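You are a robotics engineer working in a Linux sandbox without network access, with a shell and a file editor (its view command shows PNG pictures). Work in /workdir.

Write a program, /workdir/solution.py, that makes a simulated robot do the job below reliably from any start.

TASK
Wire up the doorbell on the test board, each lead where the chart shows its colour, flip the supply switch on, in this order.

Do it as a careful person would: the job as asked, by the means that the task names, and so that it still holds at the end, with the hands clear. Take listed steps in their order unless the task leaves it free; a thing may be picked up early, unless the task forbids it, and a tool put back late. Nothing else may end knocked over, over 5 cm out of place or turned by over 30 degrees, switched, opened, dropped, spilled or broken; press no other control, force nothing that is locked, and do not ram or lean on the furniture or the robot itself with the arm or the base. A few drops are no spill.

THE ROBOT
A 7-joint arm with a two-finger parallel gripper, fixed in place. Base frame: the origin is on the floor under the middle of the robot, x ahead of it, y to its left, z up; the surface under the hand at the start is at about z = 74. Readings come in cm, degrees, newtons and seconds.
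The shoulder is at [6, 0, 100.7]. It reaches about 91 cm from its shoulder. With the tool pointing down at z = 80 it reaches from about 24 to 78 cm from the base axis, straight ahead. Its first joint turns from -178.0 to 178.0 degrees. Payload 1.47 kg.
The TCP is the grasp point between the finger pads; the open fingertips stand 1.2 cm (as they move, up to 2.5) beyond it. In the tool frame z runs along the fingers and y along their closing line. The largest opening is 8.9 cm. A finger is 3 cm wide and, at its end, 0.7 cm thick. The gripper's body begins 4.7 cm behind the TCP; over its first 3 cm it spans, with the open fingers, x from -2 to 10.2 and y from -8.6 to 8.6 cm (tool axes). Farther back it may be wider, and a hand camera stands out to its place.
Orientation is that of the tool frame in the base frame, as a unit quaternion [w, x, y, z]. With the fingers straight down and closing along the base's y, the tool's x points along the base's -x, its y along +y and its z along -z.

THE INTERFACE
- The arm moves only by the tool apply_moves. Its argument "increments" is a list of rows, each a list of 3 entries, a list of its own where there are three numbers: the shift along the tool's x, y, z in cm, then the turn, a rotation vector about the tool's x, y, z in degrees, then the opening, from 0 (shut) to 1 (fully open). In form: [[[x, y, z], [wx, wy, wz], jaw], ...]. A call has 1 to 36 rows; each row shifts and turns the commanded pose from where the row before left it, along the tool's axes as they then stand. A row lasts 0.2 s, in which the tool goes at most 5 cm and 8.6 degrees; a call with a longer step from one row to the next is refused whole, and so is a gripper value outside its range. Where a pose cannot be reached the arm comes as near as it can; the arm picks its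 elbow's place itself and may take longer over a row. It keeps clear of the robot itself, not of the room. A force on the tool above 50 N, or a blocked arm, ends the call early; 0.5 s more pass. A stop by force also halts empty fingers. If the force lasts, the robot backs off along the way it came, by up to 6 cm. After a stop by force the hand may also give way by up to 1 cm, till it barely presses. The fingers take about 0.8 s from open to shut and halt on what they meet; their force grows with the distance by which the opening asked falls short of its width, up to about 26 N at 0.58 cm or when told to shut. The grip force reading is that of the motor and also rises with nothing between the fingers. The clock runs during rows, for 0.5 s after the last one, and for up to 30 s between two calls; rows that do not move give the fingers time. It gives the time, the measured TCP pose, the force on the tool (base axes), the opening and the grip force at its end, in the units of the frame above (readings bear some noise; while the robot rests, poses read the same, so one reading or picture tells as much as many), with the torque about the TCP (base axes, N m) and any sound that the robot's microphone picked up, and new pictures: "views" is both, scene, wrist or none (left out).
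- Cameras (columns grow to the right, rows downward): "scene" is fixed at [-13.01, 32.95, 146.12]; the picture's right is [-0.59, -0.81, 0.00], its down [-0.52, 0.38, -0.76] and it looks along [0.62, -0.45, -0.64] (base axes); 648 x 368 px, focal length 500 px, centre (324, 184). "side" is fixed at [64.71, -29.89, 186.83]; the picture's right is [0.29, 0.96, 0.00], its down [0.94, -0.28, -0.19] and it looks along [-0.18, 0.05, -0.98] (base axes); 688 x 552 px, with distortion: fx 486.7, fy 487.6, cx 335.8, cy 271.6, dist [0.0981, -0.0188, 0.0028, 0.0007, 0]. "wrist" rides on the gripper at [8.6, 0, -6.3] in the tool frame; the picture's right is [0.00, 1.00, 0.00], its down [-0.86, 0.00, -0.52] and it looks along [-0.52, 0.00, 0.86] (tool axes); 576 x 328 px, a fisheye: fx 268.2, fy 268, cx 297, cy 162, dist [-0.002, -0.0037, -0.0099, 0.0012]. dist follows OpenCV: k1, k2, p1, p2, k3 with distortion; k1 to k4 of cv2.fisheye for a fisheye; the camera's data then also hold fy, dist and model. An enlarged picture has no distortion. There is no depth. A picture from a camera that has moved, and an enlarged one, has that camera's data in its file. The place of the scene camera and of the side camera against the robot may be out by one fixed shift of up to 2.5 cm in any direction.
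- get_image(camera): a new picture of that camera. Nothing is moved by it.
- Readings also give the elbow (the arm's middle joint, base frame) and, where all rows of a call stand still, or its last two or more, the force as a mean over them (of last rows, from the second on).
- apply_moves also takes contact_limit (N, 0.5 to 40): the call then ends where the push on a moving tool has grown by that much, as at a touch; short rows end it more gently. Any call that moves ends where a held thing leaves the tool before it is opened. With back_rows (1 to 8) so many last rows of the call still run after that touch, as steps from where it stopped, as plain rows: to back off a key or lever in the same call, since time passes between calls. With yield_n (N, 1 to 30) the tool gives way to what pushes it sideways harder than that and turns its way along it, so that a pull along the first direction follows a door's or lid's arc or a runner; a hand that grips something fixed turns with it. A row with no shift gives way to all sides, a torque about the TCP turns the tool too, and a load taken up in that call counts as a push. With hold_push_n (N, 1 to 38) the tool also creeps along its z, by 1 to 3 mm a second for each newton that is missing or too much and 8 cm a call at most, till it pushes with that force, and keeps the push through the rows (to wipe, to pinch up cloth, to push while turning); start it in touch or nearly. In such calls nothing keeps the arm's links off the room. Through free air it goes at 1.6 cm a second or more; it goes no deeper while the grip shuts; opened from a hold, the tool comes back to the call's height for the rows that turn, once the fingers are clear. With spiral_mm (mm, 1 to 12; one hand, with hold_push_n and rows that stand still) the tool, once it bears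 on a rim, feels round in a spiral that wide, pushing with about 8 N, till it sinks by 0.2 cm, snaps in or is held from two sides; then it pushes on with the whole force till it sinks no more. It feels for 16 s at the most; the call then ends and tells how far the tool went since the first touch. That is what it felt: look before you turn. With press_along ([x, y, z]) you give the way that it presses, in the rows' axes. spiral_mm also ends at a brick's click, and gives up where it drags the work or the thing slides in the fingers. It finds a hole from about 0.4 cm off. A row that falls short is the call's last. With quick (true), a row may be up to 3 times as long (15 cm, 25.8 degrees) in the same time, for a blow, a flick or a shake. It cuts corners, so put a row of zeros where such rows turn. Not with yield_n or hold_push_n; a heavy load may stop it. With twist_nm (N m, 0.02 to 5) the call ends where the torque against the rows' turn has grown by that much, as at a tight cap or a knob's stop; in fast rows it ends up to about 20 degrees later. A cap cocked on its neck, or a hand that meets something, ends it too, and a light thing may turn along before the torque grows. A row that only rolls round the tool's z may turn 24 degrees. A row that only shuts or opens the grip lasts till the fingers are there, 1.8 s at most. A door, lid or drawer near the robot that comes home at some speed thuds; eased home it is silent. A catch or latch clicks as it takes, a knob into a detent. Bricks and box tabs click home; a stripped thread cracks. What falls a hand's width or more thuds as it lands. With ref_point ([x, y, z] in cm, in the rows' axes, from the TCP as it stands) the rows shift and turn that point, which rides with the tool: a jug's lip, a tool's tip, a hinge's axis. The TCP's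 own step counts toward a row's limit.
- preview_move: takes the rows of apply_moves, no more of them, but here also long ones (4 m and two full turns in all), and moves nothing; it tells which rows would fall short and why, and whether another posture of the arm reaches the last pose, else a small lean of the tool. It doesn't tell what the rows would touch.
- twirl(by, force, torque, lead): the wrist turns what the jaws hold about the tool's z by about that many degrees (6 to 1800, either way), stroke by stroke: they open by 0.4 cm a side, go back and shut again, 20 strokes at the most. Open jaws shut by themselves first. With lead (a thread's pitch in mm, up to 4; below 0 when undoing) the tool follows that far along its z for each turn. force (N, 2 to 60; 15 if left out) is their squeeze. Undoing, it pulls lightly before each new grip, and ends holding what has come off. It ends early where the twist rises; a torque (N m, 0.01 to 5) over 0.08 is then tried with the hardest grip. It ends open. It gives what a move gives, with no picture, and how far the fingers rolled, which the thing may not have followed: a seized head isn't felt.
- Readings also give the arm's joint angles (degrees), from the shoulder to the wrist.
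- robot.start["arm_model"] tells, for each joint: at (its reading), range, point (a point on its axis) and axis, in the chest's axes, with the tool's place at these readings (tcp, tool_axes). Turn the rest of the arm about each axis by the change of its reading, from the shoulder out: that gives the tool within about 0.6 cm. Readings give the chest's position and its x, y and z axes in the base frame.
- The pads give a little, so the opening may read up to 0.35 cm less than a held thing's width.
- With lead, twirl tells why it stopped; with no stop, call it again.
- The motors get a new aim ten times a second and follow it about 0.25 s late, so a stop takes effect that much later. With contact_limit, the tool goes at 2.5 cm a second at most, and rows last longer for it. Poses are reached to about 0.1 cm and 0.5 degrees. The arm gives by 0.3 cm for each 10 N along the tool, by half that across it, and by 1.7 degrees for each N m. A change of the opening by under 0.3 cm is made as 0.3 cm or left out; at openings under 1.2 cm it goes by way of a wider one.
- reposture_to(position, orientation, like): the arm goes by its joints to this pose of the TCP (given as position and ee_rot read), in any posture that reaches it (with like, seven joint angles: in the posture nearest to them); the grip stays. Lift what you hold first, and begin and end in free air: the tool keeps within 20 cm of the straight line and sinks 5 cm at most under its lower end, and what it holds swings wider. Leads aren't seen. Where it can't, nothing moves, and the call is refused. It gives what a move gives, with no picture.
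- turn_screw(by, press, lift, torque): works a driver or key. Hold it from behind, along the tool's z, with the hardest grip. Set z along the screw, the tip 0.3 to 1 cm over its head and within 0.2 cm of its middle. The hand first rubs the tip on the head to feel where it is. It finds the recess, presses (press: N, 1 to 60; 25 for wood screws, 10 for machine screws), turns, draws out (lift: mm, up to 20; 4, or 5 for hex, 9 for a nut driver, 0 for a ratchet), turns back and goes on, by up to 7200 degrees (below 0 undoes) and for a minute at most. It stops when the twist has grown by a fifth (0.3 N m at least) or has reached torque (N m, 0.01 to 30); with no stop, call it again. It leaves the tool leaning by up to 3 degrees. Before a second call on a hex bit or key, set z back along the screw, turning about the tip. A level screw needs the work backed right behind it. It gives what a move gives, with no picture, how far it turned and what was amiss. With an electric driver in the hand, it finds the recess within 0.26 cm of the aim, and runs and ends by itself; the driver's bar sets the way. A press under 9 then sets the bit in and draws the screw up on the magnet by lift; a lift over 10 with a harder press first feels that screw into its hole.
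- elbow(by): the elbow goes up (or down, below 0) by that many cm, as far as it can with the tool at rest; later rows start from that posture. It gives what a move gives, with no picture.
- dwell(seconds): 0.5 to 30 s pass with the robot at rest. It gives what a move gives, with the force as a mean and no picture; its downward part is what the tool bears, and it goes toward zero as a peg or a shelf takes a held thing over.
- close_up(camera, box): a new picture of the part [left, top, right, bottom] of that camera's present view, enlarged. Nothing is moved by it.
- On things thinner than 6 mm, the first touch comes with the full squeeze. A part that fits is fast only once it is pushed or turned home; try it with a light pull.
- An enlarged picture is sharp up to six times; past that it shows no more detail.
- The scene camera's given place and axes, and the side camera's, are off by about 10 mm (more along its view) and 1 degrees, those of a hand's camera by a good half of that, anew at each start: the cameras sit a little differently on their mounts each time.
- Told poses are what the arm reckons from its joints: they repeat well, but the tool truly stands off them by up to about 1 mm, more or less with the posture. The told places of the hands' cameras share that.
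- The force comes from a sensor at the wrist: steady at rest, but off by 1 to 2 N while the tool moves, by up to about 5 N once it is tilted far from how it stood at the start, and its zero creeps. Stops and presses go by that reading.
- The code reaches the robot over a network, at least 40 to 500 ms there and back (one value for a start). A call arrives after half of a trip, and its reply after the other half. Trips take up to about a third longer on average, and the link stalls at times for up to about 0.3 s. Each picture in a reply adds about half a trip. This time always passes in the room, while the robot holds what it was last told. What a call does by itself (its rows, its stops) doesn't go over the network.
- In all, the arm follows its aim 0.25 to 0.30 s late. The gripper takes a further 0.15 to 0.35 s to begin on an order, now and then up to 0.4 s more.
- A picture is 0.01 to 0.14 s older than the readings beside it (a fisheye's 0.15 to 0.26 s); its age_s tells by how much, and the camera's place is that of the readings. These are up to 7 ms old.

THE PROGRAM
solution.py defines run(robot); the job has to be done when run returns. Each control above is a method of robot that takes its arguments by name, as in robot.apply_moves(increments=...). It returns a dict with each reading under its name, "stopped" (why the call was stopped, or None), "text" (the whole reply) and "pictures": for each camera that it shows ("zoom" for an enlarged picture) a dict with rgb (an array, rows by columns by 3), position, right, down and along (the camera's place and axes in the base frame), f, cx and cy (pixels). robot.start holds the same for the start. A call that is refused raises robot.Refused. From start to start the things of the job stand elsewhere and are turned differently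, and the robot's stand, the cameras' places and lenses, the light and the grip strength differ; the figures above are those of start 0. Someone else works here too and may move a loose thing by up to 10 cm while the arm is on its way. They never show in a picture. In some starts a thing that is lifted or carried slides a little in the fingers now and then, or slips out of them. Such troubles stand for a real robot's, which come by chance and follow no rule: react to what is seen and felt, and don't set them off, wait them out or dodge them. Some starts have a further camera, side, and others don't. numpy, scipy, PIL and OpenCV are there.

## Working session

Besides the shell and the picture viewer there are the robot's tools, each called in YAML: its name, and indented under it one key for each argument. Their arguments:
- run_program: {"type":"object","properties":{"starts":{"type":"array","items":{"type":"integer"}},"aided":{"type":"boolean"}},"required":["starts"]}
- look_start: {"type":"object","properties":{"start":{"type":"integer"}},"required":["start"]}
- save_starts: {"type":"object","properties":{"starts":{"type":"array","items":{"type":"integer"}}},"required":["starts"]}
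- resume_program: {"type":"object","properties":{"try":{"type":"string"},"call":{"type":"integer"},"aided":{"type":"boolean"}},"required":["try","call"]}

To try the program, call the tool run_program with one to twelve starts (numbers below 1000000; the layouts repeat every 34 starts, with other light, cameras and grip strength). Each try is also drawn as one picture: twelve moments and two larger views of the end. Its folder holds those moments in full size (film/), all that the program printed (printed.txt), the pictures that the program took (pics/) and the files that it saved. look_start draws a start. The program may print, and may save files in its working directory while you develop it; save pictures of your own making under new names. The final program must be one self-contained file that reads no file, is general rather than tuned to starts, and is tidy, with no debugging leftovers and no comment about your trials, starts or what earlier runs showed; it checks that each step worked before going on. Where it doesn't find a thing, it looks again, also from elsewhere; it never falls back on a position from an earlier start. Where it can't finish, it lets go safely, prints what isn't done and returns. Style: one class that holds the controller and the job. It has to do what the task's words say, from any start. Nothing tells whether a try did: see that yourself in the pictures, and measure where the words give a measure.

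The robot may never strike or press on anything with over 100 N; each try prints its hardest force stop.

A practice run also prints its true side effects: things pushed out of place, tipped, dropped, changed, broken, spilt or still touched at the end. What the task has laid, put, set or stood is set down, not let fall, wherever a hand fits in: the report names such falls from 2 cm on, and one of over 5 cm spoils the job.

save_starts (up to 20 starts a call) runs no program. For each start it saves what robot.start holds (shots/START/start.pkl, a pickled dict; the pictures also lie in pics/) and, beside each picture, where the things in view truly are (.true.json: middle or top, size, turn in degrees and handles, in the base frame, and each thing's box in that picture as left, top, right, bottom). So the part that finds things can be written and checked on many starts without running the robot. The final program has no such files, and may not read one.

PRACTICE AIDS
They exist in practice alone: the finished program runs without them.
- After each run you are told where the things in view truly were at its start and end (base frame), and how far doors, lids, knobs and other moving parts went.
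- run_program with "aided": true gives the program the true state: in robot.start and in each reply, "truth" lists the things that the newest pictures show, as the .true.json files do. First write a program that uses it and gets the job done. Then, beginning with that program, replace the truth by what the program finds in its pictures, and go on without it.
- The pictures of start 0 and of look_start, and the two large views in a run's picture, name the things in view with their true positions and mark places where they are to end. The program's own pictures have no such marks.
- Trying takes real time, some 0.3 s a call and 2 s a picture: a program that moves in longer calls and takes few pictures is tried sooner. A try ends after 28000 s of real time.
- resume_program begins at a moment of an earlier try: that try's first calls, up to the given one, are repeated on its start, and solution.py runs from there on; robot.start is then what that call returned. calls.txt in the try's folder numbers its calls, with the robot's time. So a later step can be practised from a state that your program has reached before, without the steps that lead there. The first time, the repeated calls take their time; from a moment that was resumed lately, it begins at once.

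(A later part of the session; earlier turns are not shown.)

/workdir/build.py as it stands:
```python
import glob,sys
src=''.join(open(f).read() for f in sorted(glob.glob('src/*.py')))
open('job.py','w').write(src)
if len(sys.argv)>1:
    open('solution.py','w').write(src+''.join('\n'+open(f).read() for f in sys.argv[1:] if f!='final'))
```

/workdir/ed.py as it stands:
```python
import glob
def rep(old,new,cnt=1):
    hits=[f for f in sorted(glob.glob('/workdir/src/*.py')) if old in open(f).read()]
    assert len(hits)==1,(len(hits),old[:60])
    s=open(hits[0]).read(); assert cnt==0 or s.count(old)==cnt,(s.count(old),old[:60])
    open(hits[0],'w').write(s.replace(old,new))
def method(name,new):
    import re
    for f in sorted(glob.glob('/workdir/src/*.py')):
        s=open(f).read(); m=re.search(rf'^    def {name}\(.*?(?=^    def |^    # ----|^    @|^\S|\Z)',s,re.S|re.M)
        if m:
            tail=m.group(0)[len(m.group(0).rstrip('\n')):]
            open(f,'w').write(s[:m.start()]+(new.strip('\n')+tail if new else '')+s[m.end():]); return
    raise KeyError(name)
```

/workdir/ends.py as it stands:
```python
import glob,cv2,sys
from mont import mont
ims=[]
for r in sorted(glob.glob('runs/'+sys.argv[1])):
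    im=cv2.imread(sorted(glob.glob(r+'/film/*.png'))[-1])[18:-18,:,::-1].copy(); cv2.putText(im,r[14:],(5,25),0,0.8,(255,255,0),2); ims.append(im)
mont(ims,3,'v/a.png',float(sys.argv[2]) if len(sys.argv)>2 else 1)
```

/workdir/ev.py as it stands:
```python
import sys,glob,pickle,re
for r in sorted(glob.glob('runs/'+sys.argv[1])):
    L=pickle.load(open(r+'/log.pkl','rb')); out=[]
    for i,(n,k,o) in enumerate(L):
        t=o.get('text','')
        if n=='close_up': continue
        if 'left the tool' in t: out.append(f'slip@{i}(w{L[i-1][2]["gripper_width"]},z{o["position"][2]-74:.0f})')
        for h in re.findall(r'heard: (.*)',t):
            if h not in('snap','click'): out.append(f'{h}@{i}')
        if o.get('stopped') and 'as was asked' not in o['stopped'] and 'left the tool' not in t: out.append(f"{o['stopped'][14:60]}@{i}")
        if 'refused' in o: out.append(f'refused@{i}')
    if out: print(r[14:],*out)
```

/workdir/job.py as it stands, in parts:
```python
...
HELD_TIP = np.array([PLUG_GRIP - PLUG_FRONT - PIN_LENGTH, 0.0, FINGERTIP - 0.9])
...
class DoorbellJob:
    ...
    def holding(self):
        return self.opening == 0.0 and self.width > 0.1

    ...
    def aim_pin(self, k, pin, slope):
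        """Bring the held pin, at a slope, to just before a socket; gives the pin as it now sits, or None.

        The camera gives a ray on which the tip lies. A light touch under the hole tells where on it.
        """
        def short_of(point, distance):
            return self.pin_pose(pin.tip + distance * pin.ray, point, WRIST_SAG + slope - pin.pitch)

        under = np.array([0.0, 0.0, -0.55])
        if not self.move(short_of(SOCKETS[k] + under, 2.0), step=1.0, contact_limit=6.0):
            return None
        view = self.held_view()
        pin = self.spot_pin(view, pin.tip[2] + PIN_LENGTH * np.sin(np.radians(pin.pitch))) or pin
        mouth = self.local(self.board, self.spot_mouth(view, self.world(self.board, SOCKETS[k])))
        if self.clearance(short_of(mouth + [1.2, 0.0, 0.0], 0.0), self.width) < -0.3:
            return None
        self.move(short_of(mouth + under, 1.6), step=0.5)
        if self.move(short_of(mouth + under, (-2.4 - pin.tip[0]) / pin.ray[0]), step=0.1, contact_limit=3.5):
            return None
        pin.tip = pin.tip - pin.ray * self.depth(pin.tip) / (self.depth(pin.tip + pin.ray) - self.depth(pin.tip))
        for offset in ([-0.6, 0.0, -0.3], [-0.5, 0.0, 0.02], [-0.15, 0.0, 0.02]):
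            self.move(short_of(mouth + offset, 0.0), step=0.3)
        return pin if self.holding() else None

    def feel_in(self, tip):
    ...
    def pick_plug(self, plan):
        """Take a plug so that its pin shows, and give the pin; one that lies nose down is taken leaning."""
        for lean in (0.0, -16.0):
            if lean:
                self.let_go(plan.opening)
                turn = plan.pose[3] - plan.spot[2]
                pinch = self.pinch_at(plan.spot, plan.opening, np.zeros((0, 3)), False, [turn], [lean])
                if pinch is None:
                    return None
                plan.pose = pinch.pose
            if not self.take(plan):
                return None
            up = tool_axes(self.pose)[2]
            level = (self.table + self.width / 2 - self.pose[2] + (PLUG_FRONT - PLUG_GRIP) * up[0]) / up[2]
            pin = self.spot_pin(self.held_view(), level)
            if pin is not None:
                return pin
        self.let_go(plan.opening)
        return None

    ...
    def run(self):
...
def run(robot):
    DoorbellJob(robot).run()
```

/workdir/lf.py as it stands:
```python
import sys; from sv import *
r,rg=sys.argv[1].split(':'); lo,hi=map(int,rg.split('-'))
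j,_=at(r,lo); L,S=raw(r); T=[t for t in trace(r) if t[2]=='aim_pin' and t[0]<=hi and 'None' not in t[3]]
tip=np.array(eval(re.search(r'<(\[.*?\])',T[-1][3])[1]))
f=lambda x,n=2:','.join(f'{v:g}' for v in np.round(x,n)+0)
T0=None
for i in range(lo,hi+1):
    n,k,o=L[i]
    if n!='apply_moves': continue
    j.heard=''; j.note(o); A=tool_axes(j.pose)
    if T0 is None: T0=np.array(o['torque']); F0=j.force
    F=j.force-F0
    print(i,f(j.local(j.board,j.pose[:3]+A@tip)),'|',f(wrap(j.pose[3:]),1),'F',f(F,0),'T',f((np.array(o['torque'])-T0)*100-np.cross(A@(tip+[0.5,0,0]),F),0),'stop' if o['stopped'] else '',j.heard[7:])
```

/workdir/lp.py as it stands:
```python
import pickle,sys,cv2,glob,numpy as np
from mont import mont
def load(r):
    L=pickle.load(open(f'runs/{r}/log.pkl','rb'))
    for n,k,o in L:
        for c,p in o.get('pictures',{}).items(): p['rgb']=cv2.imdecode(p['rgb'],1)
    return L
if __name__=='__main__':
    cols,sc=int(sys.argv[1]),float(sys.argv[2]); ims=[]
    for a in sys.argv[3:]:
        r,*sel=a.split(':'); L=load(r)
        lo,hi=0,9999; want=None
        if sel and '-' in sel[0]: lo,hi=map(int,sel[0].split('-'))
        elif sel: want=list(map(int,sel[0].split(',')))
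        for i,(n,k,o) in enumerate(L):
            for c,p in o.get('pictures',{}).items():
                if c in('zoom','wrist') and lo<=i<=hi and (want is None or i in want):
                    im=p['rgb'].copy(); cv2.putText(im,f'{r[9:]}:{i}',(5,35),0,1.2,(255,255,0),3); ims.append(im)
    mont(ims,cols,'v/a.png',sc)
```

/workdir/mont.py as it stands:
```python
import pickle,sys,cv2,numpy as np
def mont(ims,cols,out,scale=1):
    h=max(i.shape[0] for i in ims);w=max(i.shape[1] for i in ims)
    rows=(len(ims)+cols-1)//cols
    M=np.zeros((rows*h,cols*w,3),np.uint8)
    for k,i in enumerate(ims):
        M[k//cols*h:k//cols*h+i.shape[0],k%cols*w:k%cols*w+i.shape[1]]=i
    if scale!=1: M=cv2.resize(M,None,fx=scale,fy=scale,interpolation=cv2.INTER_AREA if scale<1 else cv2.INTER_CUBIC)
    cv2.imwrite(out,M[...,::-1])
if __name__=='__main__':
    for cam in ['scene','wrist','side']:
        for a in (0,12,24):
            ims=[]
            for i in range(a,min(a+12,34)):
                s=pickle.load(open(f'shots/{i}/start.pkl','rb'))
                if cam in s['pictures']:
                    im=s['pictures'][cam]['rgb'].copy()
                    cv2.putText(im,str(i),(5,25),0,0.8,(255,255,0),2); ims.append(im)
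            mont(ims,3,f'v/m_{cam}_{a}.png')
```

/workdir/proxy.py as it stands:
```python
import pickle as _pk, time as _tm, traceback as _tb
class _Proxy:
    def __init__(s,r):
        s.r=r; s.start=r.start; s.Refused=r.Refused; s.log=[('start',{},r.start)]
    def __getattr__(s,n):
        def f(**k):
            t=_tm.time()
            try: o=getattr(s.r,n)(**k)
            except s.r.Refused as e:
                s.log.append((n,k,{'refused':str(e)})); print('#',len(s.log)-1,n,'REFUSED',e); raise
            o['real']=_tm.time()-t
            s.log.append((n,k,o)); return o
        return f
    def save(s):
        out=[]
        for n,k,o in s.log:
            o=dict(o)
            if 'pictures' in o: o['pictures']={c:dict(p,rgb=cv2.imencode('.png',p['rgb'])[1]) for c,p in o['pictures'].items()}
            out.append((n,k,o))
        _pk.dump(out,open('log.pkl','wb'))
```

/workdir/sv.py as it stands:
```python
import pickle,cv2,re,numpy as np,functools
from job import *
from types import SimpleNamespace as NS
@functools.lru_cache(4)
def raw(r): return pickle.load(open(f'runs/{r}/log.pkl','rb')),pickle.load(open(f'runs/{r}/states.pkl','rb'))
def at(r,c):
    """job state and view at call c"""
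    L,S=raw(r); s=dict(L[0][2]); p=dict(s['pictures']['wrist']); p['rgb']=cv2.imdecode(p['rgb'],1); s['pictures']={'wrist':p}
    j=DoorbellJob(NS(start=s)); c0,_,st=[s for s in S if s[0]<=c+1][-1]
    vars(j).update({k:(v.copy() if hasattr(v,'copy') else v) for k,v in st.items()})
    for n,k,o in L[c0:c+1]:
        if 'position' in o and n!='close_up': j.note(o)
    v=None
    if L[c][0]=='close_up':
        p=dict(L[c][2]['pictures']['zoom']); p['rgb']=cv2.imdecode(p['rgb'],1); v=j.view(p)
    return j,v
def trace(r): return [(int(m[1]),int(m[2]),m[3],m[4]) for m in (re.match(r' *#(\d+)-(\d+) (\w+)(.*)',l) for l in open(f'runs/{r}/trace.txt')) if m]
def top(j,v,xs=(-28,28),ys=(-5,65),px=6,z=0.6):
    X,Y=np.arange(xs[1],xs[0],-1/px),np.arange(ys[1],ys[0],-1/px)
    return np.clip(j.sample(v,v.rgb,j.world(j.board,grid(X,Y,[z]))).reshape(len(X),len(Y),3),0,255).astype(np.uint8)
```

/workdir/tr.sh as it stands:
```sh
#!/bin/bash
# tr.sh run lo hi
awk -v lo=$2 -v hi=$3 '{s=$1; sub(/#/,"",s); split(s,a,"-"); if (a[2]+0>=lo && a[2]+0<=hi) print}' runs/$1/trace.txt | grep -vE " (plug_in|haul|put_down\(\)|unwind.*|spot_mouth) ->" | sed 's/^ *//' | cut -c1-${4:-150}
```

```bash
cd /workdir && python3 ev.py '023*'; python3 ev.py '017*' | cut -c1-300; ./tr.sh 023_start212469 375 520 130 | grep -v take; python3 lf.py 023_start212469:400-409;  python3 lf.py 023_start212469:418-425; python3 - <<'E'
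from sv import *
import subprocess
c=[str(c) for lo,c,n,rest in trace('023_start212469') if 375<c<500 and n in('spot_pin','spot_leads')]
subprocess.run(['python3','lp.py','5','0.5','023_start212469:'+','.join(c[:10])])
E
```

```text
#372-375 touch_down -> -0.09 w2.58
#377-378 carry -> True w1.39
#385-384 spot_leads -> <blue[-11,19,78]0.90> w8.84
#382-384 next_plan() -> <blue cost -41 rope 0 at [-11,19,78,0,0] open 3.0 goal None> w8.84
#388-387 spot_leads -> <blue[-11,19,74]0.95> w2.99
#388-391 touch_down -> -0.03 w2.99
#395-394 spot_pin -> <[-3.98,0,2.29] -14.7> w1.29
#385-394 pick_plug -> <[-3.98,0,2.29] -14.7> w1.29
#395-396 carry -> True w1.29
#400-399 spot_pin -> <[-5.87,0.04,2.09] -8.2> w1.29
#397-404 aim_pin -> <[-4.24,0.05,1.17] -8.2> w1.29
#405-409 feel_in -> False w1.29
#414-413 spot_pin -> <[-5.78,0.05,0.75] 5.2> w1.29
#411-419 aim_pin -> <[-3.68,0.06,-0.24] 5.2> w1.29
#420-425 feel_in -> False w1.29
#430-429 spot_pin -> <[-3.9,0.06,-0.13] 1.9> w1.29
#427-434 aim_pin -> <[-4.17,0.06,-0] 1.9> w1.29
#435-439 feel_in -> False w1.29
#444-443 spot_pin -> <[-5.33,0.08,0.01] 1.3> w1.29
#441-448 aim_pin -> <[-3.67,0.09,-0.7] 1.3> w1.29
#449-454 feel_in -> False w1.29
#459-458 spot_pin -> <[-3.66,0.04,-0.5] -5.0> w1.29
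#456-463 aim_pin -> <[-4.31,0.03,-0.21] -5.0> w1.29
#464-468 feel_in -> False w1.29
#397-469 push_in -> False w1.29
#470-471 carry -> True w1.29
#478-477 spot_leads -> <blue[-11,19,78]0.90> w8.87
#475-477 next_plan() -> <blue cost -8 rope 0 at [-11,19,78,0,0] open 3.0 goal None> w8.87
#481-480 spot_leads -> <blue[-11,20,73]0.89> w3.03
#481-484 touch_down -> -0.01 w3.03
#488-487 spot_pin -> None w1.33
#493-492 spot_leads -> <blue[-11,20,72]0.93> w2.96
#493-496 touch_down -> -0.00 w2.96
#500-499 spot_pin -> <[-4.9,0.03,1.72] -0.9> w1.33
#478-499 pick_plug -> <[-4.9,0.03,1.72] -0.9> w1.33
#500-501 carry -> True w1.33
#505-504 spot_pin -> <[-4.9,0.04,1.72] -0.9> w1.33
#502-509 aim_pin -> <[-4.57,0.05,1.53] -0.9> w1.33
400 -3.24,19.55,5.65 | -0.1,8.7,-0.1 F 0,0,0 T 0,0,0  
401 0,19.54,4.34 | -0.1,8.7,-0.1 F -1,0,0 T 2,-1,0 stop 
402 -0.47,19.46,4.69 | -0.1,8.7,-0.1 F 0,0,0 T -1,1,-3  
403 -0.53,19.54,4.88 | 0.3,8.7,-0.1 F 0,0,0 T -3,0,-3  
404 -0.23,19.48,4.99 | -0.1,8.8,0.6 F 0,0,0 T -5,-3,-2  
405 0.02,19.49,4.97 | -0.1,8.7,0.6 F -1,0,0 T -3,0,-3  
406 0.03,19.5,4.93 | -0.1,8.6,0.6 F -6,0,1 T -3,5,-2  
407 0.06,19.49,4.92 | -0.1,8.1,0.6 F -10,0,2 T -2,7,-1  
408 0.05,19.49,4.91 | 0,7.5,0.5 F -12,0,1 T 0,11,-2  
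409 0.03,19.5,4.91 | 0.1,7.5,0.2 F -3,0,-1 T 1,1,-1  
418 -0.53,19.49,5.03 | 0.2,-8.7,0.2 F 0,0,0 T 0,0,0  
419 -0.1,19.53,4.91 | 0.3,-8.7,-0.4 F 0,0,0 T -2,0,1  
420 0.02,19.49,4.92 | 0.1,-8.8,-0.3 F -1,0,0 T 0,1,1  
421 0.05,19.53,4.78 | 0.2,-9.1,-0.1 F -6,0,2 T -2,16,0  
422 0.09,19.53,4.77 | 0.4,-10,-0.2 F -7,0,1 T -1,17,0  
423 0.14,19.53,4.77 | 0.5,-11,-0.2 F -9,0,1 T -2,25,0  
424 0.21,19.51,4.74 | 0.5,-12.5,-0.1 F -11,1,0 T -1,32,0  
425 0.19,19.51,4.75 | 0,-12.3,-0.2 F -5,0,0 T -2,12,0  
```

View /workdir/v/a.png

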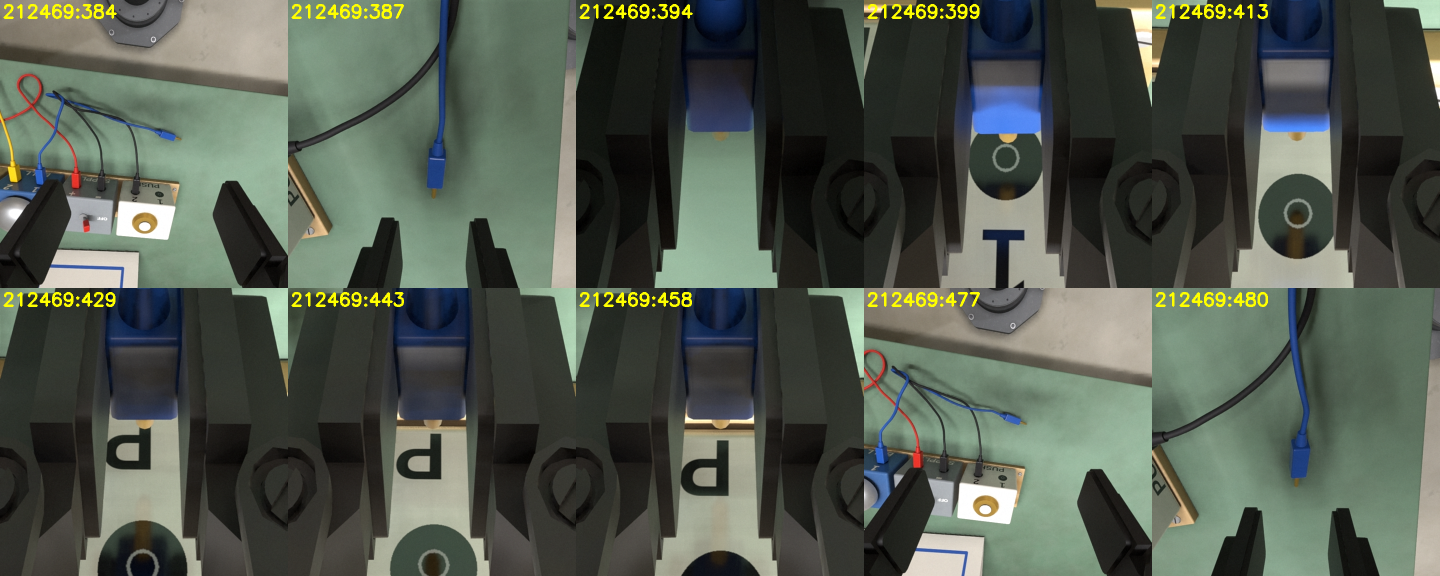

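```bash
cd /workdir && cat > t_pin2.py <<'E'
from sv import *
import glob
from multiprocessing import Pool
def f(r):
    out=[];prev=None
    for lo,c,n,rest in trace(r):
        if n=='take': prev=None
        if n in('spot_pin','aim_pin') and '<' in rest:
            tip=np.array(eval(re.search(r'<(\[.*?\])',rest)[1])); pitch=float(re.search(r'\] (.*?)>',rest)[1])
            if n=='spot_pin' and prev is not None:
                j,v=at(r,c); out.append((r,c,{k:x for k,x in vars(j).items() if k not in('robot','lens')},dict(v.picture,rgb=cv2.imencode('.png',v.picture['rgb'])[1]),prev,(tip,pitch)))
            prev=(tip,pitch)
    return out
if __name__=='__main__':
    with Pool(4) as p: D=sum(p.map(f,[r[5:] for r in sorted(glob.glob('runs/01[57]*')+glob.glob('runs/023*'))]),[])
    pickle.dump(D,open('pins.pkl','wb')); print(len(D))
    A=[]
    for r,c,st,p,(t0,p0),(t1,p1) in D:
        cam=st['camera_offset']+st['camera_axes']@st['mount_error'][:3]
        a=np.degrees(np.arctan2(*(t1-cam)[[2,0]])-np.arctan2(*(t0-cam)[[2,0]])); A.append([a,p1-p0,p0])
        if abs(a)>0.5 or abs(p1-p0)>4: print(r,c,t0,p0,t1,p1,round(a,2))
    print(np.percentile(A,[0,1,5,50,95,99,100],axis=0).round(2).T)
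E
python3 t_pin2.py
```

```text
295
015_start47 368 [-4.63 -0.02  2.28] -13.6 [-4.08 -0.01  1.85] 0.2 0.14
015_start49 120 [-3.89 -0.01  1.81] 0.1 [-3.97 -0.03  1.64] 5.4 0.65
017_start1001 365 [-3.92  0.02  1.88] -0.2 [-4.02  0.05  1.75] 3.9 0.61
017_start20002 141 [-3.99 -0.03  1.78] -0.3 [-3.98  0.03  1.6 ] 5.5 0.54
017_start20002 250 [-3.92 -0.01  1.73] 0.5 [-3.99  0.01  1.61] 4.3 0.52
017_start55 292 [-3.91 -0.06  1.99] 1.0 [-3.96 -0.03  1.85] 5.2 0.55
017_start64 348 [-3.89 -0.03  1.83] -0.0 [-3.86 -0.02  1.69] 4.5 0.4
023_start212469 399 [-3.98  0.    2.29] -14.7 [-5.87  0.04  2.09] -8.2 4.34
023_start212469 413 [-4.24  0.05  1.17] -8.2 [-5.78  0.05  0.75] 5.2 4.18
023_start212469 443 [-4.17  0.06  0.  ] 1.9 [-5.33  0.08  0.01] 1.3 1.92
023_start212469 458 [-3.67  0.09 -0.7 ] 1.3 [-3.66  0.04 -0.5 ] -5.0 -0.82
023_start278160 331 [-3.93  0.03  1.79] 1.1 [-3.91  0.01  1.63] 6.4 0.48
023_start463649 127 [-3.95  0.04  1.82] 0.8 [-3.91  0.03  1.67] 5.5 0.41
023_start823951 36 [-3.94 -0.03  1.86] 0.3 [-3.96  0.01  1.72] 4.8 0.47
[[ -0.82  -0.17  -0.12   0.07   0.41   0.73   4.34]
 [ -6.3   -0.62  -0.1    0.4    3.46   5.84  13.8 ]
 [-14.7   -8.25  -1.     0.2    1.2    1.9    5.2 ]]
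```

```bash
cd /workdir && python3 - <<'E'
from ed import *
rep("""            if pin is not None:
                return pin
""","""            if pin is not None and (lean or pin.pitch > -11.0):
                return pin
""")
rep("""        return pin if self.holding() else None
""","""        return pin if self.holding() and abs(pin.tip[2] - HELD_TIP[2]) < 1.5 else None
""")
E
python3 build.py proxy.py debug.py; python3 ends.py '023*' 0.7
```

```text
(no output)
```

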